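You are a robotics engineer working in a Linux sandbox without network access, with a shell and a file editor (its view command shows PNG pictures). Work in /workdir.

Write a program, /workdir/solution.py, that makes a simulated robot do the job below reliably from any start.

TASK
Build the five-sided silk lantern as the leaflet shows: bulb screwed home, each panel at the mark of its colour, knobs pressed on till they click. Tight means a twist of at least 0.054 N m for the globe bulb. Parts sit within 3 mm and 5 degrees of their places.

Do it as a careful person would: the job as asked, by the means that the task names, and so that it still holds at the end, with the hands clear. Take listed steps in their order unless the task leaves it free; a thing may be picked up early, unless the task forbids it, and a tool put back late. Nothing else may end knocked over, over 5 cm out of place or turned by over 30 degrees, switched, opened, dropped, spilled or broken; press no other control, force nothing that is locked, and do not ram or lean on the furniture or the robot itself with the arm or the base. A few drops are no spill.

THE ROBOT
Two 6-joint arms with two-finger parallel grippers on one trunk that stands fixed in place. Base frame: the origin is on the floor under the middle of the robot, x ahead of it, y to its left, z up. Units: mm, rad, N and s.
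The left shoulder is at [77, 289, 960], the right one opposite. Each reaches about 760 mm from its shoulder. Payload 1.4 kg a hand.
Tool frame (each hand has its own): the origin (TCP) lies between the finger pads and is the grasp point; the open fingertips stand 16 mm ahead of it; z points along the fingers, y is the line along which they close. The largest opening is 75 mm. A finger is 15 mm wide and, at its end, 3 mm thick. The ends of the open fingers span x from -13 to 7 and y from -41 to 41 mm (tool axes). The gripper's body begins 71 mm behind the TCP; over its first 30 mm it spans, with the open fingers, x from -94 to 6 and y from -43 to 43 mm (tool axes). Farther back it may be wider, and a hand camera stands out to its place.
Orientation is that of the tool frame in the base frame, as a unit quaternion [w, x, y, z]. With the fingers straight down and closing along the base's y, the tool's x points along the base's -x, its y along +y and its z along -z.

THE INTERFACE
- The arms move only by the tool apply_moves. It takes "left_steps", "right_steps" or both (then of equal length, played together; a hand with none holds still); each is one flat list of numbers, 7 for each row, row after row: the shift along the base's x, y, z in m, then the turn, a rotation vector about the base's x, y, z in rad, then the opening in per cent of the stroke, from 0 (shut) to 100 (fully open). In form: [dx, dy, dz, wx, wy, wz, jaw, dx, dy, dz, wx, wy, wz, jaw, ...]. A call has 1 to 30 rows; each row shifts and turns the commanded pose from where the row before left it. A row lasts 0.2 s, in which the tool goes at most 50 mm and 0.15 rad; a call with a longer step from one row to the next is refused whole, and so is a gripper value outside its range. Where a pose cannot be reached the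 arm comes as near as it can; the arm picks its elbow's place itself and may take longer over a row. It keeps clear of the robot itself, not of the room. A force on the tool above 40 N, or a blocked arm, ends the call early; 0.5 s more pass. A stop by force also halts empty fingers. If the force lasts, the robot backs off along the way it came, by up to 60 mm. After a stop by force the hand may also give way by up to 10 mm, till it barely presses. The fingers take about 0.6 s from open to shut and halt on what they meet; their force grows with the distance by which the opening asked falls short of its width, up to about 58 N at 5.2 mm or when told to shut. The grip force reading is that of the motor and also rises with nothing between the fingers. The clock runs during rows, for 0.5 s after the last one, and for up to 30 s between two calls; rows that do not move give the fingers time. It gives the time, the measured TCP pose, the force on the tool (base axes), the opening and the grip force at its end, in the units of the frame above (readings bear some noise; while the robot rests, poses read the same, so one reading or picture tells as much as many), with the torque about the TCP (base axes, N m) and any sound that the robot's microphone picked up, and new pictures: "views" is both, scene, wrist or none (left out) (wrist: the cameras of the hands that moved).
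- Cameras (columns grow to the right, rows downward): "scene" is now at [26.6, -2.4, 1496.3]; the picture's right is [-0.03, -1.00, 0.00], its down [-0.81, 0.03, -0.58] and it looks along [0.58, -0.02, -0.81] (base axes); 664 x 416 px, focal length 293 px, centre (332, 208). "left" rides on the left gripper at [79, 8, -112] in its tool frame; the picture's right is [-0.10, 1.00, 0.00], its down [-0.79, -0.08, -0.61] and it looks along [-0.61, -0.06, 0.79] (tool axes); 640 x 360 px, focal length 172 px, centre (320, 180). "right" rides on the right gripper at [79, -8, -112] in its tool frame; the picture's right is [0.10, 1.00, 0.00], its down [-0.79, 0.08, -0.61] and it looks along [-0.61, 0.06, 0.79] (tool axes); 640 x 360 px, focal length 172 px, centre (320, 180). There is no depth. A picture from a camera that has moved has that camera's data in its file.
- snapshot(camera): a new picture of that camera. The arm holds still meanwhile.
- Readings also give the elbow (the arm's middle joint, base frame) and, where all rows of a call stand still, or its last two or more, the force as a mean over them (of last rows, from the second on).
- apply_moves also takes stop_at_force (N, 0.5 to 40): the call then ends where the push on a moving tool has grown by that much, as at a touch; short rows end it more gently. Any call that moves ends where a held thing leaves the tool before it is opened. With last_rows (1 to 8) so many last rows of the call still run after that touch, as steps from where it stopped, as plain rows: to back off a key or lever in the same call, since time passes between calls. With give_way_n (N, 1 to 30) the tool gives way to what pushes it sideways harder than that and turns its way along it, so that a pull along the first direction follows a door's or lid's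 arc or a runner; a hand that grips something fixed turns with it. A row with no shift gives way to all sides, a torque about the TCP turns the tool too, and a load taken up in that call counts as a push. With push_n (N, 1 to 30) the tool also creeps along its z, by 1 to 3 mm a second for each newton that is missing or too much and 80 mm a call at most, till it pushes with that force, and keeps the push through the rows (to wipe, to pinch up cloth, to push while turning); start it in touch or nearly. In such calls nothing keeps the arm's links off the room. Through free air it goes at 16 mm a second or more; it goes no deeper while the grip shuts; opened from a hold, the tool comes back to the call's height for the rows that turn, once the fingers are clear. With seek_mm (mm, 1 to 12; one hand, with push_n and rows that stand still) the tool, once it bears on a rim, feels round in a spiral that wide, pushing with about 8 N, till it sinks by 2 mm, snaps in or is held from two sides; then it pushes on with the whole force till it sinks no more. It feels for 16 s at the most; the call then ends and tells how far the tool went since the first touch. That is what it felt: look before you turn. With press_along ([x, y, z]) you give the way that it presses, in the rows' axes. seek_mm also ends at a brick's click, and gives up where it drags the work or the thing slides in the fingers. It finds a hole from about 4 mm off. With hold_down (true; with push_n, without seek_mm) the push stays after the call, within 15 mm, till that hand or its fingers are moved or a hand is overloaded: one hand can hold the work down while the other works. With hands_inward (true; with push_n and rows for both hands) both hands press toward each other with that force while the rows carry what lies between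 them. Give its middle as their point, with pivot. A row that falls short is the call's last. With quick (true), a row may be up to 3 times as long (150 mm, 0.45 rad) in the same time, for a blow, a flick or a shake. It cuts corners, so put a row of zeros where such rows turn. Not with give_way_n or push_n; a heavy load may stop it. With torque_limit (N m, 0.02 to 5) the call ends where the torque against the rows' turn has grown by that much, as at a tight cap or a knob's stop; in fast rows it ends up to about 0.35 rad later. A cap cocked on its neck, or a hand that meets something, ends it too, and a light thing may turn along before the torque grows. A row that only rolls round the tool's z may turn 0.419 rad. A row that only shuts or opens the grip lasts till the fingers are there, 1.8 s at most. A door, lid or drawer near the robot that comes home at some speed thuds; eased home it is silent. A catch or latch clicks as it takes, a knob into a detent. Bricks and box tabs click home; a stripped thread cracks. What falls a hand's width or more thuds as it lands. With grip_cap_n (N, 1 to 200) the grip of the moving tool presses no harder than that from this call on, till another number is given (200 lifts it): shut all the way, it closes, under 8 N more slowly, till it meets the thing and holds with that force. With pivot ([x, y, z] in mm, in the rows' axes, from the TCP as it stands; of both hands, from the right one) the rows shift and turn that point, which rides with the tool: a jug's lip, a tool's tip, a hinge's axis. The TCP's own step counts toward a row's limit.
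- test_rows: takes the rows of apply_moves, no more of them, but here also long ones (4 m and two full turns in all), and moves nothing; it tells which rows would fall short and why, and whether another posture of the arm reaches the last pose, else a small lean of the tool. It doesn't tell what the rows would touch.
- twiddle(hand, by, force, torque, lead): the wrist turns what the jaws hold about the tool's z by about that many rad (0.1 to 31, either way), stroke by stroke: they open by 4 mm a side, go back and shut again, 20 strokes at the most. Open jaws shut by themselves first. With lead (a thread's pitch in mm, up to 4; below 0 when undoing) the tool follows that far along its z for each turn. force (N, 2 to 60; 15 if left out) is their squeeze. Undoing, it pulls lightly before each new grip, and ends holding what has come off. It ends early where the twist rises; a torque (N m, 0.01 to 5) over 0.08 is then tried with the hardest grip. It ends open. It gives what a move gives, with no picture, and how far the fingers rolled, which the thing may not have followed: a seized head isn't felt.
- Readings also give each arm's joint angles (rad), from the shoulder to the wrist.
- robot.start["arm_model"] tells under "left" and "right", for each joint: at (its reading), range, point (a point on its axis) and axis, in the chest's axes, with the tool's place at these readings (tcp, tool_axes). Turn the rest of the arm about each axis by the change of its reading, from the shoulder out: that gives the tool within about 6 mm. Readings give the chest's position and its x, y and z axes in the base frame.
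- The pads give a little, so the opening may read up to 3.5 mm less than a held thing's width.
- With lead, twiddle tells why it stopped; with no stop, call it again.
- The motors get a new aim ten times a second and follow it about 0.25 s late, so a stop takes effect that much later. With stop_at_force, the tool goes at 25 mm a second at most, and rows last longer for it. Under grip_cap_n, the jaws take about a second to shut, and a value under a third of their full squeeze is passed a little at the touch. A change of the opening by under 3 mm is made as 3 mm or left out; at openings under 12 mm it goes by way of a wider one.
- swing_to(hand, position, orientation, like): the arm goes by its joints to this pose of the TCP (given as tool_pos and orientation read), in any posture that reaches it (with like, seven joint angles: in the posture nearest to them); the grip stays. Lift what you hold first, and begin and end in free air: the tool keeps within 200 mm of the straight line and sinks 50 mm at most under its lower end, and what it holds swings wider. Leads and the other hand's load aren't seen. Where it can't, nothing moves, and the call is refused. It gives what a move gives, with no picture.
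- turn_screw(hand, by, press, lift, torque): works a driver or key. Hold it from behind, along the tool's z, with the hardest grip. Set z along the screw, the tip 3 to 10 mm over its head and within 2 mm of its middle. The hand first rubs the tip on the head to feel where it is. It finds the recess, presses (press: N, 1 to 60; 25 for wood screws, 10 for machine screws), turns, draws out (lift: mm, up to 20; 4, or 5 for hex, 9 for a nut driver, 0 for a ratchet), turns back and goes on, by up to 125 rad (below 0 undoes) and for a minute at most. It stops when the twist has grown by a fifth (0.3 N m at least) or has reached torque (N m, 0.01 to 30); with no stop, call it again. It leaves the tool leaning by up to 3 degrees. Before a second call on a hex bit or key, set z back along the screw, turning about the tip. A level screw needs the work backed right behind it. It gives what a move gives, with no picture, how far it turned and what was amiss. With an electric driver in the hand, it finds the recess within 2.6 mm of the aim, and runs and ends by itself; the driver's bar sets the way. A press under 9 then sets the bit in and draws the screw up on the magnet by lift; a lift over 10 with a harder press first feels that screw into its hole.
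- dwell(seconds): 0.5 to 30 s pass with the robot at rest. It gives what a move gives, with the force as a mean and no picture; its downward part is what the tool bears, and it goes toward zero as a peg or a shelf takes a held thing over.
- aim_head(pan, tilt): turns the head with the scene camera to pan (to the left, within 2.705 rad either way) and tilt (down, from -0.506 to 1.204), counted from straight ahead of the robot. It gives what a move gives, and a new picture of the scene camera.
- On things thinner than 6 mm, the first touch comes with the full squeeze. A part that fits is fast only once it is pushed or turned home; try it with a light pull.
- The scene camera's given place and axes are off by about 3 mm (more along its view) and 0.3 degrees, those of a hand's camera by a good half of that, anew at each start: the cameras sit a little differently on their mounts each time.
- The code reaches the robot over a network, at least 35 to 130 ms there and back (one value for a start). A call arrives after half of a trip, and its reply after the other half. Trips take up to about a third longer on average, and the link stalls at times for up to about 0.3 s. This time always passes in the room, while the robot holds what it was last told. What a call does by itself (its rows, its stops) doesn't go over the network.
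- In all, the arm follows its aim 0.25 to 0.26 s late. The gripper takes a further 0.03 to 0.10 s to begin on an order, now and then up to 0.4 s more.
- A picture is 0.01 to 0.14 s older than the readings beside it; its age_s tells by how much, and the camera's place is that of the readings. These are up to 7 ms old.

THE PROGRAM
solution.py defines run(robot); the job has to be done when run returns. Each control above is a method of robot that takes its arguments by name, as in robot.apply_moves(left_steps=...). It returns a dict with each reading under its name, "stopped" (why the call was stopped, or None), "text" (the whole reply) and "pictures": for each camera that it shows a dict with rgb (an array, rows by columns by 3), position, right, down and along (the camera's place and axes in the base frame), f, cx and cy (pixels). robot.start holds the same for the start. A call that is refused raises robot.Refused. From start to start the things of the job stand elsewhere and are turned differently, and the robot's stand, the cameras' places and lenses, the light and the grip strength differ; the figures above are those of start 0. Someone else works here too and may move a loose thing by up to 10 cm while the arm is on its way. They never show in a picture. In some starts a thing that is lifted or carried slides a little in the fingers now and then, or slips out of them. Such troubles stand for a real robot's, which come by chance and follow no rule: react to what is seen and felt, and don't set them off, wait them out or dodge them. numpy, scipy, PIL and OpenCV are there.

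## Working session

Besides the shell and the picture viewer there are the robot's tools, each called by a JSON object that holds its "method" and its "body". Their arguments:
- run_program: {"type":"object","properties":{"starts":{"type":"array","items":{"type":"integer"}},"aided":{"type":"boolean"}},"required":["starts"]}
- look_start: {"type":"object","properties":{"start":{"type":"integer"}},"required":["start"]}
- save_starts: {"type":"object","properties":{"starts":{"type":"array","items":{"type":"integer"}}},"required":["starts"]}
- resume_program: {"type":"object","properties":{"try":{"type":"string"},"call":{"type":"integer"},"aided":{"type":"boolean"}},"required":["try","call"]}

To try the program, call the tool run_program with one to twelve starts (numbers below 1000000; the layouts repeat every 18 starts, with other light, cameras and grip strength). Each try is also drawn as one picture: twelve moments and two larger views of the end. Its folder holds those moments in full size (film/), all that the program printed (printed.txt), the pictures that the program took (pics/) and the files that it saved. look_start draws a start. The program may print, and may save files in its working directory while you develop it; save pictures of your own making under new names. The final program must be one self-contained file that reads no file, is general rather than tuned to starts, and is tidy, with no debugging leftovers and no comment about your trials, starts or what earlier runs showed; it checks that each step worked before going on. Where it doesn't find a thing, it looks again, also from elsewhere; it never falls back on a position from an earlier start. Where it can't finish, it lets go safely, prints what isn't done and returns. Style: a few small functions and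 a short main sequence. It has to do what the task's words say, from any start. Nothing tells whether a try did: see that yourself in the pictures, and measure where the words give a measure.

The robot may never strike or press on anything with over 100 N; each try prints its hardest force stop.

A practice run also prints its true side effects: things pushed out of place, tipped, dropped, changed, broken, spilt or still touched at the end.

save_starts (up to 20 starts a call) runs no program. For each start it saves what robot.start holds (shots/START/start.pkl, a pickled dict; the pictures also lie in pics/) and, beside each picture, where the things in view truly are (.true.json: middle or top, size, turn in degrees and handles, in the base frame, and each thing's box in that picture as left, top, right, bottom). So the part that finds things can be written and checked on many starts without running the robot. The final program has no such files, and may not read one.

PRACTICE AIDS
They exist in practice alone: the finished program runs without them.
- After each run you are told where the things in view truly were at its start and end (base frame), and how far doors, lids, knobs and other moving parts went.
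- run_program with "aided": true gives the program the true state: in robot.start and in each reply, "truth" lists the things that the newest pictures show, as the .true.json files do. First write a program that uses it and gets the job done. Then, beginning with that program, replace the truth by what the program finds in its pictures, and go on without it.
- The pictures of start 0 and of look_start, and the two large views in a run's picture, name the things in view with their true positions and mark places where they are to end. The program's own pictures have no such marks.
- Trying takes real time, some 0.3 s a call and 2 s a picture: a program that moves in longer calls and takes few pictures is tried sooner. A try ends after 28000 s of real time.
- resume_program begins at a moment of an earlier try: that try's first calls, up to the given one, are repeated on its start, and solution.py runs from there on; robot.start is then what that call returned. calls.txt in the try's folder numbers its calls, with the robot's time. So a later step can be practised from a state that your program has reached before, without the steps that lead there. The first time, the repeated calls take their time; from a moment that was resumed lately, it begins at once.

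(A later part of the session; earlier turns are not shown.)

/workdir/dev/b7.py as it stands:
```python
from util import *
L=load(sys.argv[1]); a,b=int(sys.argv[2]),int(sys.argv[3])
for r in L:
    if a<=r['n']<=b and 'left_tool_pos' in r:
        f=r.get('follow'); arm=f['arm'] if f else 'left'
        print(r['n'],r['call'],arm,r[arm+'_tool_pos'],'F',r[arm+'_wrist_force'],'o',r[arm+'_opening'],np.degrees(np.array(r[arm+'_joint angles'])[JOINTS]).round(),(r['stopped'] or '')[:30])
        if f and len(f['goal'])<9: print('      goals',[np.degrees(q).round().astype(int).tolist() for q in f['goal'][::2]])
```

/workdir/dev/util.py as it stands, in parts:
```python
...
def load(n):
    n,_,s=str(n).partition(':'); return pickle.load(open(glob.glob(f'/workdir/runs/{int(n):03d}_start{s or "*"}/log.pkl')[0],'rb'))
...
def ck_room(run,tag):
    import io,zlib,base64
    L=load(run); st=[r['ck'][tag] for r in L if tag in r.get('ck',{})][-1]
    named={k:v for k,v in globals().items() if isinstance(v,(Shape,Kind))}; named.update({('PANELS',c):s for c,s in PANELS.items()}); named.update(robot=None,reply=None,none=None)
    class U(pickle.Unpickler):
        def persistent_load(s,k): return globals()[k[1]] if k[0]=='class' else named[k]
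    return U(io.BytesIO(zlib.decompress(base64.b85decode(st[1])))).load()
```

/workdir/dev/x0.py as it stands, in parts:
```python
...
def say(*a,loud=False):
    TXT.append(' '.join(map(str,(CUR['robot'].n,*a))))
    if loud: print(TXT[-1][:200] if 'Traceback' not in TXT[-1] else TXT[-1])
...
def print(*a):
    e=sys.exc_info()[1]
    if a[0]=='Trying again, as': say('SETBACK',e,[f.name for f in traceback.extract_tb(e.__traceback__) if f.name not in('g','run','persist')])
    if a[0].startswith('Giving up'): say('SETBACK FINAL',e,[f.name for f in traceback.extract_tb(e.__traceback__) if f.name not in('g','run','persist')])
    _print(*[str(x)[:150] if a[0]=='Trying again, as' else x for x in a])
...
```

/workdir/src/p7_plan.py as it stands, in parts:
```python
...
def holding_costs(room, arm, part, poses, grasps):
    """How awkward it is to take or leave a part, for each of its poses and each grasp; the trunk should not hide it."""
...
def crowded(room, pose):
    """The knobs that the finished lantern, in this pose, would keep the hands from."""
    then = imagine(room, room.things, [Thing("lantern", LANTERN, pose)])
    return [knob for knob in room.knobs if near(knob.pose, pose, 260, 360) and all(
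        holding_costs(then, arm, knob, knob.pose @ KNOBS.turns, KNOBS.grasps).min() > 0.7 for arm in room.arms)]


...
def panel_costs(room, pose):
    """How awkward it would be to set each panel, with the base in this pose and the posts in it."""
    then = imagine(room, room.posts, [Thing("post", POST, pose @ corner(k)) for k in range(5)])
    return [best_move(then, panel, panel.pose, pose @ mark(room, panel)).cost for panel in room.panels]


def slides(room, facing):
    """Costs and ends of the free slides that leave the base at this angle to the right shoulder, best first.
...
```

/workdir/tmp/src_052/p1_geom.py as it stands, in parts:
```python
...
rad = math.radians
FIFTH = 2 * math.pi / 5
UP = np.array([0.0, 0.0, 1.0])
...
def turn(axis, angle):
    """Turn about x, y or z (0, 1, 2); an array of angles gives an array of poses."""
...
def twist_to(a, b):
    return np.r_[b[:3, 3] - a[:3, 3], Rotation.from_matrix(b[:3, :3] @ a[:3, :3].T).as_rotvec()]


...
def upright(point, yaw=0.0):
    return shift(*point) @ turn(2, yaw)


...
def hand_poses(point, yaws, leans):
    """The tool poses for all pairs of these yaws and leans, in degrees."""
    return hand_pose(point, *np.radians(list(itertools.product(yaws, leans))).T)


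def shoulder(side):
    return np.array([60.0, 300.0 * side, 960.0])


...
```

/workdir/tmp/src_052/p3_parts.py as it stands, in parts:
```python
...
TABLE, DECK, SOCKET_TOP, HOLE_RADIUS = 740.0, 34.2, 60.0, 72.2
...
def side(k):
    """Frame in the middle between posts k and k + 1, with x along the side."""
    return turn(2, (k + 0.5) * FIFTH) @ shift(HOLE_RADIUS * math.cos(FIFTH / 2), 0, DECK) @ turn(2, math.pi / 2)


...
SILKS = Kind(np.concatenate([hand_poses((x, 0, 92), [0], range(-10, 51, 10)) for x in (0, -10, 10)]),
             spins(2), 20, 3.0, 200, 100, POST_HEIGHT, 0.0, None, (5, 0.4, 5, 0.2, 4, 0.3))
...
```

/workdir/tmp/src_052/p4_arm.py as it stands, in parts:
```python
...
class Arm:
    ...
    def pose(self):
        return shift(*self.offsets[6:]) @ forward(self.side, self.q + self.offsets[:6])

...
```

```bash
cd /workdir; awk '$1>=592 && $1<=860' runs/053_start64/say.txt | cut -c1-130 | grep -v "see ring\|see base" | head -170
```

```text
592    truth knob [-58.4 -43.2 165.0] y82 t0;
592 CHECKPOINT s19
592 TAKE knob right cost 0.5 lean 0 0 [336.6 131.9 740.4]
594     r see knob 34/0.81 [0.5 5.0 2.9 0.5 -0.2 0.1] 
598     r see knob 39/0.96 [-0.9 0.3 0.9 0.0 -0.0 0.1] 
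608   table felt dz -2.7 F [0.0 1.2 -0.3]
609     r see knob 30/0.80 [0.6 1.1 2.1 0.2 -0.1 -0.0] 
611   gripped 18.1 [-0.7 0.0 4.4 0.0 -0.1 0.0] F [-0.0 -0.4 -0.7]
613     r held knob 30/0.91 [-2.6 0.4 -0.0 -0.0 -0.0 -0.0] 
616     r held knob 27/0.73 [0.1 0.0 0.0 -0.0 0.0 -0.0] 
617    glide [-0.7 0.1 15.8 0.2 0.2 -0.3] F [-0.1 0.6 0.5] o 18.1
618     r held knob 31/0.84 [-0.4 0.1 -0.0 -0.0 0.0 -0.0] 
618    aimed [0.3 -0.7 17.0 0.2 -0.2 -0.4] F [-0.1 0.6 0.5] o 18.1
619    settle [0.2 1.0 16.8 0.6 -0.1 -0.2] F [-0.5 -0.7 0.2] o 18.1
620    dip [0.4 -0.4 4.9 -1.0 -0.3 -0.2] F [-0.3 -0.9 1.4] o 18.1
622    dip [-0.1 -0.7 3.4 -1.2 -0.2 -0.1] F [1.7 -1.2 4.2] o 18.1
623    glide [0.0 1.2 4.6 0.5 -0.1 -0.0] F [-0.4 1.9 4.0] o 18.1
624    bear [0.4 -0.4 3.2 0.4 -0.1 0.2] F [0.2 0.8 9.5] o 18.1
625    bear [0.6 -1.5 2.2 0.2 -0.2 0.2] F [-0.1 0.8 10.9] o 18.1
626    bear [0.9 -4.4 -2.7 -0.5 -0.2 0.2] F [-0.9 0.5 10.5] o 17.6
627    bear [0.5 -5.8 -5.1 -0.9 -0.1 0.2] F [-1.5 0.3 12.5] o 17.6
628    bear [0.4 -5.9 -5.8 -1.0 -0.1 0.2] F [-1.3 0.6 15.7] o 17.6
629    bear [-0.4 -6.7 -7.2 -1.1 0.2 0.2] F [-1.6 1.3 20.3] o 17.6
630    bear [-0.4 -7.4 -8.0 -1.3 0.1 0.3] F [-1.5 0.7 21.2] o 17.6
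631    bear [-2.1 -3.4 -2.6 -0.2 0.6 0.2] F [-0.4 -0.2 -0.4] o 17.6
634     r see knob 9/0.36 [-1.6 2.4 -1.5 -0.6 -0.5 0.2] BAD
634 SETBACK the knob is not home ['set_knob', 'build_in']
634 TAKE knob right cost 1.0 lean 0 0 [313.2 74.6 740.4]
636     r see knob 38/0.90 [2.4 3.5 0.7 0.1 -0.1 -0.0] 
639     r see knob 37/0.89 [-1.9 0.9 -0.2 -0.0 0.0 0.1] 
646   table felt dz -2.0 F [1.2 1.3 -1.4]
647     r see knob 29/0.71 [-0.5 1.6 0.8 0.1 -0.1 0.0] 
649   gripped 17.4 [0.2 0.0 0.0 0.0 0.2 0.0] F [0.8 0.8 -0.2]
651     r held knob 32/0.93 [0.1 0.1 0.0 -0.0 0.0 0.0] 
653     r held knob 30/0.86 [-0.1 0.1 -0.0 -0.0 -0.0 0.0] 
655    glide [0.3 -0.2 16.3 -0.5 0.2 0.0] F [-1.0 0.4 0.2] o 17.4
656     r held knob 27/0.79 [0.0 0.0 0.0 0.0 0.0 0.0] 
656    aimed [-0.7 0.6 17.1 -0.5 0.0 0.0] F [-1.0 0.4 0.2] o 17.4
660    settle [-0.1 -0.7 14.7 -0.6 0.2 -0.0] F [-0.0 0.3 0.7] o 17.4
661    dip [0.5 1.1 4.8 0.7 -0.3 -0.0] F [0.9 1.3 -1.1] o 17.4
664    dip [0.4 0.8 0.8 1.1 -0.4 -0.0] F [0.1 2.1 1.7] o 17.4
665    glide [-0.7 -0.1 1.7 -0.3 0.3 -0.1] F [-0.6 -2.2 3.3] o 17.4
666    bear [0.5 0.8 -0.1 -0.2 -0.0 -0.1] F [0.1 -1.6 9.9] o 17.4
667    bear [0.7 1.3 -0.7 -0.1 -0.1 -0.1] F [0.1 -1.3 12.5] o 17.4
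668    bear [0.9 1.8 -1.5 0.0 -0.1 -0.0] F [0.3 -1.5 14.6] o 17.4
669   [apply_moves]  heard: snap
669    bear [1.4 2.7 -3.0 0.1 -0.2 -0.0] F [0.8 -0.3 16.2] o 17.4
670    bear [-0.8 0.8 0.5 -0.5 0.5 -0.1] F [-0.1 -0.4 1.6] o 17.4
672    truth knob [21.1 68.8 165.0] y15 t0; knob [64.6 4.7 167.0] y-26 t45; knob [-58.8 -42.3 165.0] y82 t0;
672 CHECKPOINT s20
672 TAKE knob right cost 0.9 lean 0 0 [406.9 -88.9 893.4]
674     r see knob 19/0.83 [-3.0 3.2 -4.5 -2.0 -1.9 0.1] 
676     r see knob 20/0.87 [0.1 0.5 1.7 0.2 -0.5 0.0] 
679   gripped 17.4 [-0.3 0.0 -1.4 0.0 0.1 0.0] F [-0.7 -0.0 1.3]
681     r held knob 27/0.75 [0.3 0.2 0.0 -0.0 0.0 -0.0] 
683     r held knob 30/0.81 [0.1 0.3 -0.0 -0.0 0.0 -0.0] 
686    glide [0.3 0.4 10.5 -0.3 -0.1 -0.1] F [-0.4 2.0 -0.8] o 17.4
687     r held knob 26/0.70 [-0.2 -0.0 -0.0 0.0 0.0 0.0] 
687    aimed [0.1 -1.3 9.4 -0.6 -0.0 0.1] F [-0.4 2.0 -0.8] o 17.4
688    settle [0.2 0.4 8.8 -0.1 -0.1 0.1] F [-0.4 2.6 0.2] o 17.4
689    dip [-0.3 0.4 7.3 -0.2 0.1 0.1] F [-0.1 0.8 0.2] o 17.4
691    dip [-1.3 -1.4 -2.0 -1.7 0.3 0.1] F [-0.4 -0.7 1.2] o 17.4
692    glide [-1.5 -0.3 -1.5 -0.4 0.4 0.1] F [-0.1 1.2 0.3] o 17.4
693    bear [-1.0 -1.3 -3.5 -0.1 0.4 0.0] F [-0.8 1.7 8.0] o 17.4
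694    bear [-0.9 -1.9 -3.9 -0.2 0.3 0.1] F [-0.8 1.1 9.1] o 17.4
695    bear [-1.5 -2.8 -4.3 -0.3 0.3 0.2] F [-1.0 1.3 12.2] o 17.4
696    bear [-1.8 -3.5 -4.9 -0.5 0.4 0.2] F [-1.1 0.5 13.6] o 17.4
697    bear [-2.1 -3.9 -5.6 -0.6 0.5 0.2] F [-1.7 0.9 17.9] o 17.4
698    bear [-2.4 -4.3 -6.4 -0.6 0.6 0.0] F [-1.5 0.5 19.6] o 17.4
699    bear [-2.1 -6.0 -8.1 -1.0 0.6 0.1] F [-1.0 0.7 22.1] o 17.4
700    bear [-2.9 -2.9 -1.9 -0.1 0.8 0.1] F [-0.1 -0.7 -0.4] o 17.4
703     r see knob 15/0.60 [-2.1 3.7 -2.1 -1.0 -0.6 0.3] 
703 SETBACK the knob is not home ['set_knob', 'build_in']
703 TAKE knob right cost 1.8 lean 1 0 [405.4 -87.5 891.8]
705     r see knob 18/0.78 [-0.5 2.2 -2.4 -1.4 -0.4 0.0] 
707     r see knob 19/0.86 [0.1 0.2 1.8 -0.1 0.0 0.0] 
709   gripped 18.1 [-1.1 0.0 0.5 0.0 0.2 0.0] F [0.3 0.2 3.9]
711     r held knob 24/0.63 [0.3 0.1 0.0 -0.0 0.0 -0.0] 
713     r held knob 25/0.66 [-0.1 0.3 -0.0 -0.0 0.0 -0.0] 
715    glide [-0.1 -0.1 13.7 -0.1 0.0 0.1] F [-0.9 -0.2 0.0] o 18.1
716     r held knob 25/0.66 [0.4 0.0 0.0 0.0 0.0 -0.0] 
716    aimed [0.1 -0.1 14.0 -0.2 0.0 0.4] F [-0.9 -0.2 0.0] o 18.1
717    settle [-0.2 -0.5 13.7 -0.3 -0.0 0.2] F [-0.5 0.2 0.7] o 18.1
718    dip [-0.5 0.5 5.9 0.8 -0.2 0.1] F [0.4 0.5 2.4] o 18.1
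720    dip [-2.7 2.1 -1.1 2.0 0.3 0.0] F [0.2 0.8 3.2] o 18.1
721    glide [-2.4 0.8 0.1 0.4 0.6 0.0] F [-0.7 -1.6 1.2] o 18.1
722    bear [-1.9 1.8 -1.6 0.5 0.5 0.0] F [-0.3 -0.7 7.2] o 18.1
723    bear [-1.1 2.5 -2.2 0.5 0.4 -0.1] F [-0.3 -0.8 10.1] o 18.1
724    bear [-0.9 2.9 -2.6 0.5 0.4 -0.1] F [-0.4 -1.6 14.0] o 18.1
725    bear [-0.7 3.6 -3.4 0.5 0.3 0.0] F [-0.4 -0.9 15.2] o 18.1
726    bear [0.2 4.0 -3.9 0.6 0.2 -0.1] F [-0.1 -1.0 18.4] o 18.1
727    bear [0.4 5.4 -5.8 0.8 0.1 -0.1] F [-0.5 -0.7 20.3] o 18.1
728    bear [0.9 5.7 -6.6 1.0 -0.0 -0.0] F [0.0 -0.7 22.9] o 18.1
729    bear [-2.1 1.7 -0.3 -0.1 0.9 -0.0] F [-0.5 -0.1 1.8] o 18.1
732     r see knob 18/0.69 [1.3 -2.8 -1.5 0.8 0.4 -0.3] 
732 SETBACK the knob is not home ['set_knob', 'build_in']
732 TAKE knob right cost 1.6 lean 2 1 [407.6 -91.3 891.0]
734     r see knob 29/0.71 [0.9 -1.3 3.4 1.0 2.4 -0.0] 
736     r see knob 29/0.72 [-0.0 0.1 0.6 -0.1 2.7 0.0] 
738   gripped 17.8 [0.6 0.0 -2.5 0.0 -0.0 0.0] F [-0.8 -0.6 0.9]
740     r held knob 25/0.68 [-1.2 -0.3 -0.0 0.0 0.0 -0.0] 
742     r held knob 22/0.61 [-0.3 -0.5 -0.0 0.0 0.0 0.0] 
744    glide [0.1 -0.5 16.1 -0.4 -0.0 0.2] F [-0.1 -0.1 0.2] o 17.8
745     r held knob 22/0.62 [0.2 -0.0 -0.0 -0.0 0.0 0.0] 
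745    aimed [-0.1 -1.1 16.4 -0.3 -0.0 0.5] F [-0.1 -0.1 0.2] o 17.8
747    settle [0.3 -0.6 15.4 -0.2 -0.1 -0.2] F [-0.7 0.1 -0.3] o 17.8
750    dip [-0.9 0.6 8.8 0.8 0.4 -0.1] F [0.1 1.8 4.5] o 17.8
752    dip [-1.8 0.1 8.6 1.2 0.7 -0.1] F [1.2 1.9 6.5] o 17.8
753    dip [-1.9 0.0 10.2 1.0 0.9 -0.2] F [0.2 0.2 -0.4] o 17.8
754    glide [-0.8 1.0 12.0 0.4 0.4 -0.1] F [0.4 -1.9 -0.2] o 17.8
755     r held knob 20/0.56 [0.0 -0.0 -0.0 0.0 0.0 0.0] 
755    aimed [-0.5 0.9 11.8 0.4 0.6 0.0] F [0.4 -1.9 -0.2] o 17.8
758    settle [1.2 -0.7 11.6 -0.0 -0.0 -0.0] F [0.1 -1.3 0.6] o 17.8
759    dip [1.1 0.1 7.6 0.5 -0.0 -0.0] F [-0.0 1.6 2.2] o 17.8
760    dip [1.2 0.2 7.4 0.6 0.0 -0.0] F [-0.6 1.6 3.7] o 17.8
763    dip [0.8 -0.4 9.7 0.4 -0.1 -0.0] F [-0.7 -1.2 -0.3] o 17.8
764    glide [0.4 1.6 14.9 0.2 -0.0 -0.0] F [0.2 0.8 -0.8] o 17.8
765    glide [0.2 0.5 38.1 0.0 -0.1 0.0] F [0.3 0.3 -1.5] o 17.8
766     r held knob 20/0.56 [0.1 0.4 -0.0 -0.0 0.0 -0.0] 
766    aimed [0.9 0.6 37.6 -0.1 -0.1 0.1] F [0.3 0.3 -1.5] o 17.8
766    settle [0.9 0.6 37.6 -0.1 -0.1 0.1] F [0.3 0.3 -1.5] o 17.8
767    glide [0.8 -0.7 16.5 -0.3 -0.1 0.1] F [-0.2 0.4 -0.4] o 17.8
768     r held knob 22/0.62 [0.2 -0.0 0.0 0.0 0.0 0.0] 
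768    aimed [0.8 -0.4 17.5 -0.2 -0.1 0.1] F [-0.2 0.4 -0.4] o 17.8
770    settle [-0.7 -1.3 13.8 -0.4 -0.1 -0.1] F [0.3 1.2 0.5] o 17.8
772    dip [-0.6 -1.7 9.8 0.0 -0.1 -0.1] F [-0.3 1.4 3.8] o 17.8
774    dip [-1.1 -1.6 9.5 0.1 0.0 -0.1] F [0.9 2.4 4.9] o 17.8
775    dip [-0.5 -1.8 10.3 -0.0 0.4 -0.2] F [-0.7 -0.6 0.4] o 17.8
776    glide [0.4 1.9 11.1 0.8 0.1 0.1] F [0.1 0.4 -1.4] o 17.8
777     r held knob 21/0.58 [0.0 0.0 -0.0 -0.0 0.0 -0.0] 
777    aimed [-0.5 1.4 10.4 0.8 0.2 0.1] F [0.1 0.4 -1.4] o 17.8
778    settle [0.0 0.9 11.0 0.6 0.2 0.2] F [-0.2 0.1 -1.4] o 17.8
781    dip [0.0 1.5 7.6 1.2 0.2 0.2] F [0.0 2.9 2.7] o 17.8
783    dip [0.0 1.6 6.7 1.3 0.2 0.2] F [0.4 1.8 5.0] o 17.8
784    dip [-0.8 1.1 10.0 1.1 -0.1 0.2] F [-0.1 -1.4 0.8] o 17.8
785    glide [-0.7 -0.2 12.2 0.2 -0.0 -0.1] F [0.3 -1.6 0.3] o 17.8
786     r held knob 22/0.60 [-0.1 0.1 -0.0 0.0 0.0 -0.0] 
786    aimed [-0.6 0.5 11.9 0.5 -0.1 -0.2] F [0.2 -1.6 0.3] o 17.8
791    settle [1.8 -1.2 12.3 -0.1 0.1 0.0] F [0.7 -2.7 0.1] o 17.8
792    dip [1.9 -0.2 7.3 0.6 0.1 -0.0] F [1.1 0.4 2.9] o 17.8
794    dip [1.7 -0.1 6.6 0.8 0.2 0.0] F [1.5 2.2 5.1] o 17.8
795    dip [0.6 -0.7 9.8 0.6 -0.1 0.0] F [0.4 -2.1 0.3] o 17.8
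796    glide [-0.1 0.2 12.3 0.5 -0.2 0.0] F [0.7 -0.4 -1.6] o 17.8
797    glide [-0.3 0.8 37.7 -0.1 -0.1 -0.1] F [0.0 -0.1 -0.8] o 17.8
798     r held knob 24/0.66 [0.0 0.0 0.0 -0.0 0.0 0.0] 
798    aimed [0.2 0.9 37.4 -0.3 -0.1 0.0] F [0.0 -0.1 -0.8] o 17.8
798    settle [0.2 0.9 37.4 -0.3 -0.1 0.0] F [0.0 -0.1 -0.8] o 17.8
799    glide [0.9 0.4 15.6 -0.5 -0.1 0.1] F [-0.5 -0.5 0.5] o 17.8
800     r held knob 21/0.59 [0.1 -0.2 -0.0 0.0 0.0 -0.0] 
800    aimed [0.4 0.6 16.5 -0.5 -0.2 0.0] F [-0.5 -0.5 0.5] o 17.8
807    settle [-1.9 -1.2 12.6 -0.5 -0.1 0.1] F [-0.3 1.3 0.5] o 17.8
809    dip [-2.4 -0.8 10.6 -0.0 0.1 0.1] F [-0.3 1.6 4.9] o 17.8
810    dip [-2.3 -0.9 10.9 0.1 0.1 0.1] F [-0.4 0.7 4.1] o 17.8
811    dip [-1.4 -1.1 10.3 -0.1 1.0 0.1] F [-0.2 -1.0 0.6] o 17.8
812    glide [0.6 0.6 10.4 0.3 0.3 0.1] F [-0.4 0.5 -0.5] o 17.8
813     r held knob 23/0.65 [-0.2 0.2 -0.0 -0.0 0.0 -0.0] 
813    aimed [0.9 0.2 9.8 0.4 0.5 0.1] F [-0.4 0.5 -0.5] o 17.8
818    settle [1.5 -2.4 13.8 -0.1 0.1 0.1] F [-0.1 0.7 -0.0] o 17.8
819    dip [1.4 -2.5 7.4 0.6 0.2 0.1] F [0.2 1.8 1.3] o 17.8
821    dip [1.2 -2.9 6.8 0.7 0.2 0.1] F [0.5 3.4 5.7] o 17.8
822    dip [0.1 -3.0 10.2 0.5 0.1 0.1] F [0.4 -2.6 0.6] o 17.8
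823    glide [-0.2 1.1 12.1 0.4 0.1 -0.0] F [0.5 -1.8 0.1] o 17.8
824     r held knob 23/0.63 [0.1 -0.1 -0.0 0.0 0.0 0.0] 
824    aimed [-0.1 1.1 12.2 0.4 0.1 0.1] F [0.5 -1.8 0.1] o 17.8
827    settle [1.2 0.8 12.4 0.3 0.1 0.0] F [-1.2 -1.5 0.5] o 17.8
830    dip [1.0 1.5 7.7 0.9 0.1 0.0] F [0.3 1.9 2.6] o 17.8
832    dip [0.1 1.6 7.5 1.0 0.4 -0.0] F [-0.1 2.2 5.1] o 17.8
833    dip [-0.6 1.5 9.8 0.9 0.3 -0.0] F [0.6 -1.5 0.7] o 17.8
834    glide [0.7 0.8 11.3 0.6 -0.1 -0.0] F [1.3 -1.8 0.6] o 17.8
835    glide [-0.3 -0.3 38.0 -0.2 -0.1 0.2] F [-0.2 1.0 -0.0] o 17.8
```

```bash
cd /workdir; awk '$1>=860' runs/053_start64/say.txt | cut -c1-130 | grep  "TAKE\|SETBACK\|see knob\|gripped\|truth\|bear" | head -70; cd dev; cat > t.py <<'E'
from util import *
L=load('053:64'); last=None
for r in L:
    if r.get('n',0)>590 and r.get('truth'):
        ks=[(t['centre'],t.get('yaw'),t.get('tilt')) for t in r['truth'] if 'knob' in t['name']]
        ks=[k for k in ks if k[1] is not None and k[0][0]>390 or k[0][2]<900 and abs(k[0][1]-134)<30]
        if ks!=last: print(r['n'],ks)
        last=ks
E
python t.py | cut -c1-140 | head -90
```

```text
860    bear [3.4 3.4 -1.9 0.0 -0.5 0.1] F [1.3 -0.2 16.8] o 17.8
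861    bear [3.4 3.6 -2.4 0.1 -0.5 0.1] F [1.8 -0.4 19.4] o 17.8
862    bear [3.6 5.2 -3.7 0.5 -0.5 0.2] F [1.9 0.1 21.5] o 17.8
863    bear [3.7 6.0 -4.9 0.7 -0.6 0.2] F [1.7 -0.1 23.5] o 17.8
864    bear [1.9 2.7 1.4 -0.1 -0.2 0.4] F [0.8 0.8 1.1] o 17.8
867     r see knob 31/0.76 [-2.0 2.0 1.6 -0.6 -0.5 0.2] 
867 SETBACK the knob is not home ['set_knob', 'build_in']
867 TAKE knob right cost 1.2 lean 9 10 [405.7 -88.6 894.5]
869     r see knob 31/0.78 [-0.7 0.4 3.9 0.4 -4.7 0.0] 
872     r see knob 31/0.78 [0.5 -0.5 0.6 -0.8 -4.5 -0.0] 
877   gripped 17.8 [0.2 0.0 -1.4 0.0 -0.0 0.0] F [0.6 0.9 0.0]
984    bear [1.3 1.2 2.8 -0.3 -0.3 0.1] F [1.2 -0.9 9.4] o 17.8
985    bear [1.4 1.4 2.1 -0.3 -0.4 0.1] F [1.3 -0.2 11.4] o 17.8
986    bear [1.5 2.0 1.4 -0.1 -0.4 0.1] F [1.5 -0.3 15.1] o 17.8
987    bear [1.6 2.5 0.8 -0.1 -0.5 0.1] F [1.4 -0.3 17.2] o 17.8
988    bear [1.3 3.1 0.2 -0.0 -0.4 0.1] F [1.2 -0.3 19.1] o 17.8
989    bear [0.7 4.7 -1.7 0.3 -0.4 0.2] F [1.5 -0.4 22.7] o 17.8
990    bear [0.6 4.9 -2.4 0.4 -0.3 0.2] F [1.1 -0.6 24.9] o 17.8
991    bear [1.1 1.5 3.5 -0.6 -0.5 0.1] F [0.0 1.2 1.4] o 17.8
994     r see knob 28/0.97 [0.3 0.4 0.3 -0.3 0.2 0.0] 
994 SETBACK the knob is not home ['set_knob', 'build_in']
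994 TAKE knob right cost 1.4 lean 9 9 [407.7 -89.2 892.5]
996     r see knob 25/0.96 [0.5 -0.1 -0.6 0.2 0.7 -0.0] 
1000     r see knob 27/0.96 [0.4 0.3 0.1 2.0 0.6 -0.0] 
1003   gripped 17.8 [-0.8 0.0 0.7 0.0 -0.1 0.0] F [-0.4 0.1 1.1]
1016    bear [0.0 -0.2 -1.3 0.1 -0.1 -0.0] F [0.9 1.3 8.5] o 17.8
1017    bear [-0.4 -0.4 -1.7 0.1 0.0 0.0] F [0.7 1.1 10.7] o 17.8
1018    bear [-0.7 -0.7 -2.6 0.2 -0.0 0.0] F [0.3 0.8 13.1] o 17.8
1019    bear [-0.7 -0.6 -3.9 0.2 -0.0 0.0] F [0.6 0.7 15.3] o 17.8
1020    bear [0.2 0.7 -0.9 0.6 -0.3 -0.0] F [-0.6 -0.5 -0.8] o 17.8
1022    truth knob [22.1 69.2 165.0] y16 t0; knob [72.0 0.2 165.0] y-64 t0; knob [-58.8 -42.3 165.0] y82 t0;
591 [([334.0, 134.0, 750.0], 155.0, 0)]
611 [([335.0, 136.0, 755.0], 155.0, 0)]
612 [([335.0, 136.0, 793.0], 155.0, 0)]
614 [([393.0, -60.0, 952.0], -41.0, 4)]
615 [([404.0, -85.0, 953.0], -65.0, 2)]
616 [([403.0, -85.0, 953.0], -66.0, 2)]
617 [([404.0, -85.0, 926.0], -66.0, 2)]
619 [([406.0, -85.0, 926.0], -66.0, 2)]
620 [([405.0, -85.0, 914.0], -66.0, 1)]
621 [([405.0, -85.0, 913.0], -66.0, 1)]
622 [([404.0, -85.0, 913.0], -66.0, 1)]
623 [([405.0, -84.0, 913.0], -66.0, 2)]
624 [([405.0, -85.0, 913.0], -65.0, 2)]
625 [([404.0, -85.0, 913.0], -65.0, 4)]
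626 [([402.0, -86.0, 909.0], -53.0, 42)]
627 [([401.0, -85.0, 907.0], -51.0, 45)]
629 [([401.0, -84.0, 907.0], -50.0, 45)]
630 [([401.0, -83.0, 907.0], -50.0, 45)]
632 [([402.0, -81.0, 907.0], -49.0, 45)]
679 [([403.0, -81.0, 907.0], -51.0, 45)]
680 [([404.0, -81.0, 923.0], -50.0, 45)]
682 [([409.0, -85.0, 945.0], -50.0, 42)]
683 [([408.0, -85.0, 945.0], -50.0, 42)]
684 [([403.0, -86.0, 945.0], -49.0, 41)]
685 [([403.0, -86.0, 944.0], -49.0, 41)]
686 [([404.0, -85.0, 918.0], -49.0, 41)]
688 [([406.0, -85.0, 918.0], -50.0, 41)]
689 [([406.0, -85.0, 917.0], -50.0, 41)]
690 [([406.0, -84.0, 914.0], -49.0, 41)]
691 [([404.0, -84.0, 908.0], -49.0, 41)]
692 [([405.0, -83.0, 908.0], -49.0, 41)]
693 [([404.0, -83.0, 907.0], -50.0, 41)]
697 [([403.0, -83.0, 907.0], -50.0, 41)]
698 [([403.0, -82.0, 907.0], -50.0, 41)]
700 [([402.0, -82.0, 907.0], -50.0, 41)]
701 [([403.0, -82.0, 907.0], -49.0, 41)]
709 [([404.0, -81.0, 907.0], -50.0, 40)]
710 [([403.0, -81.0, 920.0], -50.0, 40)]
712 [([408.0, -90.0, 946.0], 145.0, 37)]
714 [([408.0, -88.0, 943.0], 146.0, 38)]
715 [([410.0, -89.0, 923.0], 146.0, 38)]
717 [([410.0, -89.0, 922.0], 146.0, 38)]
718 [([410.0, -89.0, 914.0], 145.0, 38)]
719 [([410.0, -90.0, 914.0], 145.0, 38)]
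720 [([411.0, -92.0, 907.0], 144.0, 37)]
721 [([411.0, -92.0, 907.0], 145.0, 37)]
724 [([410.0, -92.0, 907.0], 145.0, 37)]
725 [([410.0, -92.0, 907.0], 145.0, 38)]
726 [([410.0, -92.0, 907.0], 146.0, 38)]
729 [([411.0, -93.0, 907.0], 146.0, 38)]
730 [([411.0, -92.0, 907.0], 146.0, 37)]
738 [([410.0, -92.0, 908.0], 146.0, 36)]
739 [([409.0, -93.0, 920.0], 146.0, 37)]
740 [([408.0, -93.0, 920.0], 146.0, 37)]
741 [([406.0, -84.0, 941.0], -19.0, 31)]
743 [([406.0, -87.0, 941.0], -17.0, 32)]
744 [([407.0, -86.0, 922.0], -17.0, 32)]
746 [([408.0, -86.0, 922.0], -17.0, 32)]
747 [([407.0, -86.0, 922.0], -18.0, 32)]
748 [([406.0, -87.0, 916.0], -18.0, 32)]
749 [([407.0, -88.0, 916.0], -18.0, 32)]
750 [([407.0, -88.0, 916.0], -17.0, 32)]
752 [([408.0, -88.0, 916.0], -17.0, 32)]
754 [([406.0, -88.0, 918.0], -17.0, 32)]
756 [([405.0, -86.0, 917.0], -18.0, 31)]
757 [([407.0, -85.0, 917.0], -18.0, 32)]
758 [([407.0, -85.0, 917.0], -18.0, 31)]
759 [([406.0, -86.0, 914.0], -18.0, 31)]
762 [([406.0, -86.0, 915.0], -18.0, 31)]
764 [([405.0, -87.0, 920.0], -18.0, 32)]
765 [([406.0, -86.0, 943.0], -18.0, 32)]
767 [([407.0, -86.0, 923.0], -18.0, 32)]
769 [([407.0, -86.0, 920.0], -18.0, 32)]
770 [([408.0, -87.0, 919.0], -18.0, 32)]
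771 [([409.0, -87.0, 916.0], -18.0, 32)]
776 [([406.0, -88.0, 917.0], -18.0, 31)]
779 [([406.0, -88.0, 915.0], -17.0, 31)]
785 [([407.0, -87.0, 917.0], -18.0, 31)]
787 [([406.0, -86.0, 917.0], -18.0, 31)]
788 [([408.0, -84.0, 917.0], -18.0, 31)]
789 [([406.0, -84.0, 917.0], -18.0, 32)]
792 [([406.0, -84.0, 914.0], -18.0, 32)]
794 [([406.0, -85.0, 914.0], -18.0, 32)]
796 [([406.0, -86.0, 916.0], -18.0, 32)]
797 [([405.0, -86.0, 941.0], -18.0, 32)]
799 [([406.0, -86.0, 921.0], -18.0, 32)]
801 [([407.0, -85.0, 917.0], -18.0, 32)]
802 [([409.0, -85.0, 917.0], -18.0, 32)]
803 [([410.0, -85.0, 917.0], -18.0, 32)]
804 [([408.0, -87.0, 917.0], -18.0, 32)]
```

```bash
cd /workdir/dev; python b7.py 053:64 598 613 | cut -c1-200; cat > t.py <<'E'
from util import *
import re
rows=[]
for d in sorted(glob.glob('/workdir/runs/05[023]_start*')):
    if not os.path.exists(d+'/log.pkl'): continue
    L=pickle.load(open(d+'/log.pkl','rb')); by={r.get('n'):r for r in L}
    cur=None
    for l in open(d+'/say.txt'):
        w=l.split()
        if len(w)>3 and w[1]=='TAKE': cur=(w[2],w[3]) if w[2]=='knob' else None
        if len(w)>3 and w[1]=='gripped' and cur:
            n=int(w[0]); arm=cur[1]; b=[r for r in L if r.get('n',0)<n and arm+'_tool_pos' in r][-1]; a=by[n]
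            off=[float(x) for x in l.split('[')[1].split(']')[0].split()]
            tp=np.array(a[arm+'_tool_pos']); ks=[t for t in a.get('truth') or [] if 'knob' in t['name'] and np.linalg.norm(np.array(t['centre'])-tp)<30]
            rows.append((d[-14:],n,(tp-b[arm+'_tool_pos']).round(1),off[0],off[2],ks[0]['centre'][2] if ks else None)); cur=None
for r in rows:
    if abs(r[2][2])>.8 or abs(r[4])>2 or (r[5] and r[5] not in (750,751) and r[5]<800): print(*r)
print(len(rows))
E
python t.py
```

```text
599 apply_moves right [329.4, 150.0, 769.8] F [-0.9, -0.1, 0.9] o 33.8 [ 64.  67.  49.  60.  90. -87.] 
      goals [[64, 65, 47, 64, 90, -87], [64, 66, 49, 62, 90, -87], [64, 67, 50, 60, 90, -87]]
600 apply_moves right [329.1, 146.5, 766.6] F [0.9, 0.6, 0.4] o 33.8 [ 64.  67.  50.  60.  90. -87.] 
      goals [[64, 67, 49, 60, 90, -87]]
601 apply_moves right [327.8, 148.8, 765.4] F [0.6, 0.1, 0.5] o 33.8 [ 64.  67.  50.  59.  90. -87.] 
      goals [[64, 67, 50, 60, 90, -87]]
602 apply_moves right [327.3, 149.2, 765.3] F [-0.1, 0.0, 0.6] o 33.8 [ 64.  67.  50.  59.  90. -87.] 
      goals [[64, 67, 50, 59, 90, -87]]
603 apply_moves left [214.9, 459.6, 995.0] F [0.6, -0.3, 0.3] o 33.6 [-38.  -1. 103.  81.  91. -40.] 
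604 apply_moves left [214.9, 459.5, 995.0] F [0.7, 0.1, -0.4] o 33.6 [-38.  -1. 103.  81.  91. -40.] 
605 apply_moves left [214.9, 459.5, 995.0] F [1.0, -0.4, -0.2] o 33.6 [-38.  -1. 103.  81.  91. -40.] 
606 apply_moves left [214.8, 459.5, 995.0] F [0.5, -0.1, -0.2] o 33.6 [-38.  -1. 103.  81.  91. -40.] 
607 apply_moves left [214.8, 459.5, 995.0] F [0.3, 0.4, 0.4] o 33.6 [-38.  -1. 103.  81.  91. -40.] 
608 apply_moves left [214.8, 459.5, 995.0] F [-0.5, 0.6, -0.3] o 33.6 [-38.  -1. 103.  81.  91. -40.] 
610 apply_moves right [328.4, 150.7, 769.7] F [-0.2, -0.2, -1.3] o 33.8 [ 64.  67.  49.  60.  90. -87.] 
      goals [[64, 67, 49, 60, 90, -87]]
611 apply_moves left [214.8, 459.4, 995.0] F [0.4, 1.0, -0.1] o 33.6 [-38.  -1. 103.  81.  91. -40.] 
612 apply_moves right [330.3, 152.8, 813.1] F [0.6, 0.1, -1.3] o 18.1 [ 64.  65.  42.  69.  90. -87.] 
      goals [[64, 66, 47, 63, 90, -87], [64, 65, 45, 66, 90, -87]]
ns/050_start13 498 [-0.5  0.  -0.3] -0.1 -2.2 None
ns/050_start29 30 [-0.5  0.4 -0.3] -0.1 3.2 750.0
uns/050_start4 679 [ 0.  -0.2  0. ] -0.1 2.4 None
ns/052_start36 664 [-0.1 -0.2 -0.1] -0.2 -2.1 None
ns/052_start41 597 [-1.  -1.9 -0.2] 0.2 -2.7 750.0
ns/052_start41 632 [0.6 0.9 1.8] 0.6 1.1 752.0
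ns/052_start44 625 [0.5 1.  1.6] -0.1 1.2 None
ns/052_start47 671 [-0.1 -0.5  0. ] -0.2 2.6 None
ns/052_start48 809 [ 0.4 -0.9 -0.8] 1.0 3.1 749.0
ns/052_start50 638 [0.6 0.9 1.1] 0.6 1.8 751.0
ns/052_start52 767 [0.1 0.1 0.1] -0.6 4.7 750.0
ns/053_start57 533 [-0.2  0.  -0.1] -0.2 2.7 750.0
ns/053_start58 29 [-0.4  0.2 -0.1] -0.6 2.6 750.0
ns/053_start58 620 [1.  0.1 1.8] 1.7 1.3 None
ns/053_start60 502 [0.5 0.8 0.4] -0.3 2.9 None
ns/053_start63 653 [-0.2  0.1  0.1] -0.5 -3.8 750.0
ns/053_start64 569 [-0.1  0.2  0.1] 1.0 2.5 None
ns/053_start64 611 [1.  1.9 4.5] -0.7 4.4 755.0
ns/053_start64 738 [-0.8  0.1 -2.4] 0.6 -2.5 908.0
ns/053_start67 665 [-0.7  0.3  0.3] -0.3 2.1 750.0
ns/053_start71 649 [-1.3 -0.1  0. ] -0.1 2.1 None
117
```

```bash
cd /workdir/dev; awk '$1>=755 && $1<=783' ../runs/052_start52/say.txt | cut -c1-130; cat > t.py <<'E'
from util import *
import re
# estimated height of held knob vs truth, at each logged relp
rows=[]
for d in sorted(glob.glob('/workdir/runs/05[023]_start*')):
    if not os.path.exists(d+'/log.pkl'): continue
    L=pickle.load(open(d+'/log.pkl','rb')); by={r.get('n'):r for r in L}
    cur=None
    for l in open(d+'/say.txt'):
        w=l.split()
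        if len(w)>3 and w[1]=='TAKE': cur=[w[3],None,None,None] if w[2]=='knob' else None
        if not cur or len(w)<3: continue
        if w[1]=='table': cur[2]=w[4]
        if w[1]=='see' or (len(w)>4 and w[2]=='see' and w[3]=='knob'): cur[3]=l.split('[')[1].split()[2]
        if w[1]=='gripped': cur[1]=float(l.split('[')[1].split()[2])
        if w[1]=='aimed':
            n=int(w[0]); T=[r for r in L if r.get('n',0)<=n and r.get('truth')][-1]['truth']; off=[float(x) for x in l.split('[')[1].split(']')[0].split()]
            ks=[t for t in T if 'knob' in t['name'] and t['centre'][2]>908]
            if ks: rows.append((d[-14:],n,'hold z',cur[1],'felt',cur[2],'last see',cur[3],'err',round(off[2]-(ks[0]['centre'][2]-905),1)))
            cur=None
for r in sorted(rows,key=lambda r:r[-1]): print(*r)
E
python t.py | awk 'NR<=12 || NR>58'
```

```text
762   table felt dz -3.8 F [1.2 3.3 -1.6]
763     r see knob 26/0.85 [0.9 0.7 1.4 0.1 -0.1 -0.0] 
767   gripped 17.5 [-0.6 0.0 4.7 0.0 -0.0 0.0] F [0.1 0.2 1.1]
769     r held knob 34/0.96 [1.2 -0.1 0.0 0.0 -0.0 0.0] 
771     r see ring 299/0.76 [-3.4 -2.6 -6.4 -0.4 0.8 0.3] 
771     r held knob 32/0.89 [-0.0 -0.3 -0.0 0.0 -0.0 -0.0] 
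774    glide [0.6 0.7 15.5 -0.0 0.1 0.2] F [0.1 -0.6 0.2] o 17.1
775     r see ring 271/0.75 [1.0 -0.4 -1.0 0.1 0.1 -0.1] 
775     r held knob 29/0.81 [0.6 -0.1 0.0 0.0 -0.0 -0.0] 
775    aimed [1.1 1.0 16.7 -0.1 0.3 0.3] F [0.1 -0.6 0.2] o 17.1
781    settle [-0.4 -0.2 12.6 -0.1 -0.0 -0.1] F [-0.9 1.2 -0.6] o 17.1
782    dip [-0.2 0.5 6.2 0.8 -0.2 0.0] F [0.4 0.5 -0.4] o 17.1
ns/053_start64 618 hold z 4.4 felt -2.7 last see 2.1 err -4.0
ns/053_start64 716 hold z 0.5 felt None last see 1.8 err -4.0
ns/053_start64 687 hold z -1.4 felt None last see 1.7 err -3.6
ns/053_start66 731 hold z -0.8 felt 0.8 last see 0.5 err -2.1
ns/053_start55 602 hold z -0.6 felt -0.2 last see 0.5 err -1.7
ns/053_start60 549 hold z 0.9 felt -5.8 last see 0.1 err -1.5
ns/052_start52 735 hold z 1.4 felt -1.6 last see 0.1 err -1.4
ns/052_start47 636 hold z -0.3 felt 1.1 last see 1.4 err -1.2
ns/053_start57 540 hold z 2.7 felt -7.7 last see -2.1 err -1.2
ns/052_start48 848 hold z -0.6 felt -2.6 last see -1.5 err -1.1
ns/052_start50 730 hold z 2.0 felt -3.8 last see -0.6 err -1.1
ns/053_start64 1010 hold z 0.7 felt None last see 0.1 err -0.9
ns/052_start44 734 hold z 1.2 felt -2.3 last see 1.0 err 3.3
ns/053_start64 885 hold z -1.4 felt None last see 0.6 err 3.8
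```

```bash
cd /workdir/dev; cat > t.py <<'E'
from util import *
import util
room=ck_room('053:54','s2')
np.set_printoptions(precision=1)
print('base',room.base.pose[:3,3], 'table',room.table[:3,3])
options = [(6.0, room.base.pose)]
for k, angle in itertools.product(range(5), (-27, -20, 20, 27)):
    options += itertools.islice(slides(room, k * FIFTH + rad(angle)), 1)
for c,p in options:
    print('%.1f'%c,p[:2,3],round(math.degrees(twist_to(room.base.pose,p)[5])),[np.array(panel_costs(room,p@turn(2,rad(o)))) for o in(-3,0,3)],len(crowded(room,p)))
room=ck_room('053:54','s11'); b=room.panels[1]
for arm in room.arms:
    print(arm.name)
    print(' pick',holding_costs(room,arm,b,b.pose@SILKS.turns,SILKS.grasps))
    for k in range(5): print(' side',k,room.marks[k],holding_costs(room,arm,b,room.base.pose@side(k)@SILKS.turns,SILKS.grasps).min(0))
E
python t.py
```

```text
base [533.2 -44.1 740.9] table [336.1 412.9 740. ]
6.0 [533.2 -44.1] 0 [array([0.8, inf, 0.8, 1.6, 1.6]), array([0.9, inf, 0.8, 1.6, 1.6]), array([1.1, inf, 0.8, 0.9, 1.6])] 0
4.0 [432. -76.] -100 [array([0.8, 0.4, 0.4, 1.6, inf]), array([0.8, 0.4, 0.4, 2. , 2.5]), array([0.7, 0.4, 0.4, 2.6, 1.5])] 0
3.9 [432. -76.] -93 [array([0.6, 0.4, 0.4, inf, 1.4]), array([0.5, 0.4, 0.4, inf, 0.9]), array([0.5, 0.4, 0.4, inf, 0.7])] 0
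3.0 [424. -92.] -55 [array([0.4, 0.5, 0.6, inf, 0.4]), array([0.4, 0.5, 0.9, inf, 0.4]), array([0.4, 0.5, 1.2, 2.3, 0.4])] 0
3.1 [432. -76.] -46 [array([0.4, 0.7, 1.5, 2.6, 0.4]), array([0.4, 0.8, 2.6, 2. , 0.4]), array([0.4, 0.8, inf, 1.6, 0.4])] 0
2.8 [432. -76.] -28 [array([0.4, 1.6, inf, 0.8, 0.4]), array([0.4, 2.1, 2.5, 0.8, 0.4]), array([0.4, 2.6, 1.5, 0.7, 0.4])] 0
2.6 [432. -76.] -21 [array([0.4, inf, 1.4, 0.6, 0.4]), array([0.4, inf, 0.9, 0.5, 0.4]), array([0.4, inf, 0.7, 0.5, 0.4])] 0
2.4 [424. -92.] 17 [array([0.6, inf, 0.4, 0.4, 0.5]), array([0.9, inf, 0.4, 0.4, 0.5]), array([1.3, 2.4, 0.4, 0.4, 0.5])] 0
2.7 [432. -76.] 26 [array([1.6, 2.7, 0.4, 0.4, 0.8]), array([inf, 2.2, 0.4, 0.4, 0.8]), array([inf, 1.6, 0.4, 0.4, 0.8])] 0
3.0 [432. -76.] 44 [array([inf, 0.8, 0.4, 0.4, 1.6]), array([2.9, 0.8, 0.4, 0.4, 2.3]), array([1.6, 0.8, 0.4, 0.4, 2.8])] 0
3.1 [432. -76.] 51 [array([1.4, 0.7, 0.4, 0.4, inf]), array([1. , 0.5, 0.4, 0.4, inf]), array([0.7, 0.5, 0.4, 0.4, inf])] 0
3.6 [424. -92.] 89 [array([0.4, 0.4, 0.5, 0.6, inf]), array([0.4, 0.4, 0.5, 0.9, inf]), array([0.4, 0.4, 0.5, 1.3, 2.4])] 0
4.0 [432. -76.] 98 [array([0.4, 0.4, 0.8, 1.6, 2.8]), array([0.4, 0.4, 0.8, inf, 2.3]), array([0.4, 0.4, 0.8, inf, 1.6])] 0
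left
 pick [[inf inf inf inf inf inf inf inf inf inf inf inf inf inf inf inf inf inf inf inf inf]
 [inf inf inf inf inf inf inf inf inf inf inf inf inf inf inf inf inf inf inf inf inf]]
 side 0 blue [inf inf inf inf 1.  0.6 inf inf inf inf inf 1.8 inf inf inf inf inf inf 2.1 0.5 1. ]
 side 1 red [inf inf inf inf inf inf inf inf inf inf inf inf inf inf inf inf inf inf inf inf inf]
 side 2 yellow [inf inf inf inf inf inf inf inf inf inf inf inf inf inf inf inf inf inf inf inf inf]
 side 3 green [inf inf inf inf inf inf inf inf inf inf inf inf inf inf inf inf inf inf inf inf inf]
 side 4 purple [inf inf inf inf inf inf inf inf inf inf inf inf inf inf inf inf inf inf inf inf inf]
right
 pick [[inf inf 0.1 0.1 0.2 0.3 0.5 inf 1.5 0.1 0.1 0.2 0.3 0.5 inf inf 0.1 0.1 0.2 0.3 0.5]
 [inf inf inf inf inf inf inf inf inf inf inf inf inf inf inf inf inf inf inf inf inf]]
 side 0 blue [inf inf inf inf inf inf inf inf inf inf inf inf inf inf inf inf inf inf inf inf inf]
 side 1 red [inf inf inf 0.5 0.3 0.6 inf inf inf inf 0.3 1.7 inf inf inf inf inf 2.3 0.5 0.5 1. ]
 side 2 yellow [inf inf inf inf inf inf inf inf inf inf inf inf inf inf inf inf inf inf inf inf inf]
 side 3 green [inf inf inf 0.5 0.3 0.6 inf inf inf 1.2 0.3 1.7 inf inf inf inf inf 2.3 0.5 0.5 1. ]
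 side 4 purple [inf inf inf inf 0.3 0.6 inf inf inf inf inf 1.8 inf inf inf inf inf inf 0.5 0.5 1. ]
```

```bash
cd /workdir/dev; cat > t.py <<'E'
from util import *
import util
np.set_printoptions(precision=1)
room=ck_room('053:54','s2')
def row(r,zs):
    util.SILKS=SILKS._replace(grasps=np.concatenate([hand_poses((x, 0, z), [0], range(-10, 51, 10)) for x in (0, -10, 10) for z in zs]))
    for p in room.panels: p.kind=util.SILKS
    out=[]
    pt=shoulder(-1)*[1,1,0]+r*np.array([math.cos(.55),math.sin(.55),0])+TABLE*UP
    for a in range(12,37,3):
        pose=upright(pt,.55+math.pi+rad(a)); out.append(max(panel_costs(room,pose)))
    print(r,zs,np.array(out),flush=True)
for zs in ((92,),(92,84),(92,76)):
    for r in (400,390,380,370,360): row(r,zs)
E
time python t.py
```

```text
400 (92,) [inf inf inf 2.3 1.7 1.6 2.2 inf inf]
390 (92,) [inf inf 3.6 2.3 1.6 1.4 1.9 inf inf]
380 (92,) [inf inf 2.6 1.7 1.6 1.3 1.5 1.9 inf]
370 (92,) [inf inf 2.4 1.6 1.1 1.2 1.3 1.5 2. ]
360 (92,) [inf inf 1.9 1.6 1.  1.2 1.3 1.4 1.6]
400 (92, 84) [inf inf inf 2.3 1.7 1.3 1.6 2.2 2.8]
390 (92, 84) [inf inf 3.6 1.8 1.6 1.3 1.4 1.8 2.2]
380 (92, 84) [inf inf 2.2 1.7 1.2 1.3 1.4 1.6 2. ]
370 (92, 84) [inf inf 1.9 1.6 1.1 1.2 1.3 1.5 1.9]
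360 (92, 84) [inf 2.5 1.8 1.3 1.  1.2 1.3 1.4 1.6]
400 (92, 76) [inf inf inf 2.  1.7 1.4 1.6 2.1 2.9]
390 (92, 76) [inf inf 2.3 1.9 1.3 1.2 1.6 1.9 2.3]
380 (92, 76) [inf inf 2.  1.6 1.3 1.1 1.5 1.8 2.1]
370 (92, 76) [inf 2.4 2.  1.4 1.1 1.  1.3 1.5 2. ]
360 (92, 76) [inf 2.1 1.8 1.3 1.  1.  1.3 1.4 1.6]
real	0m25.986s
user	0m26.109s
sys	0m0.024s
```

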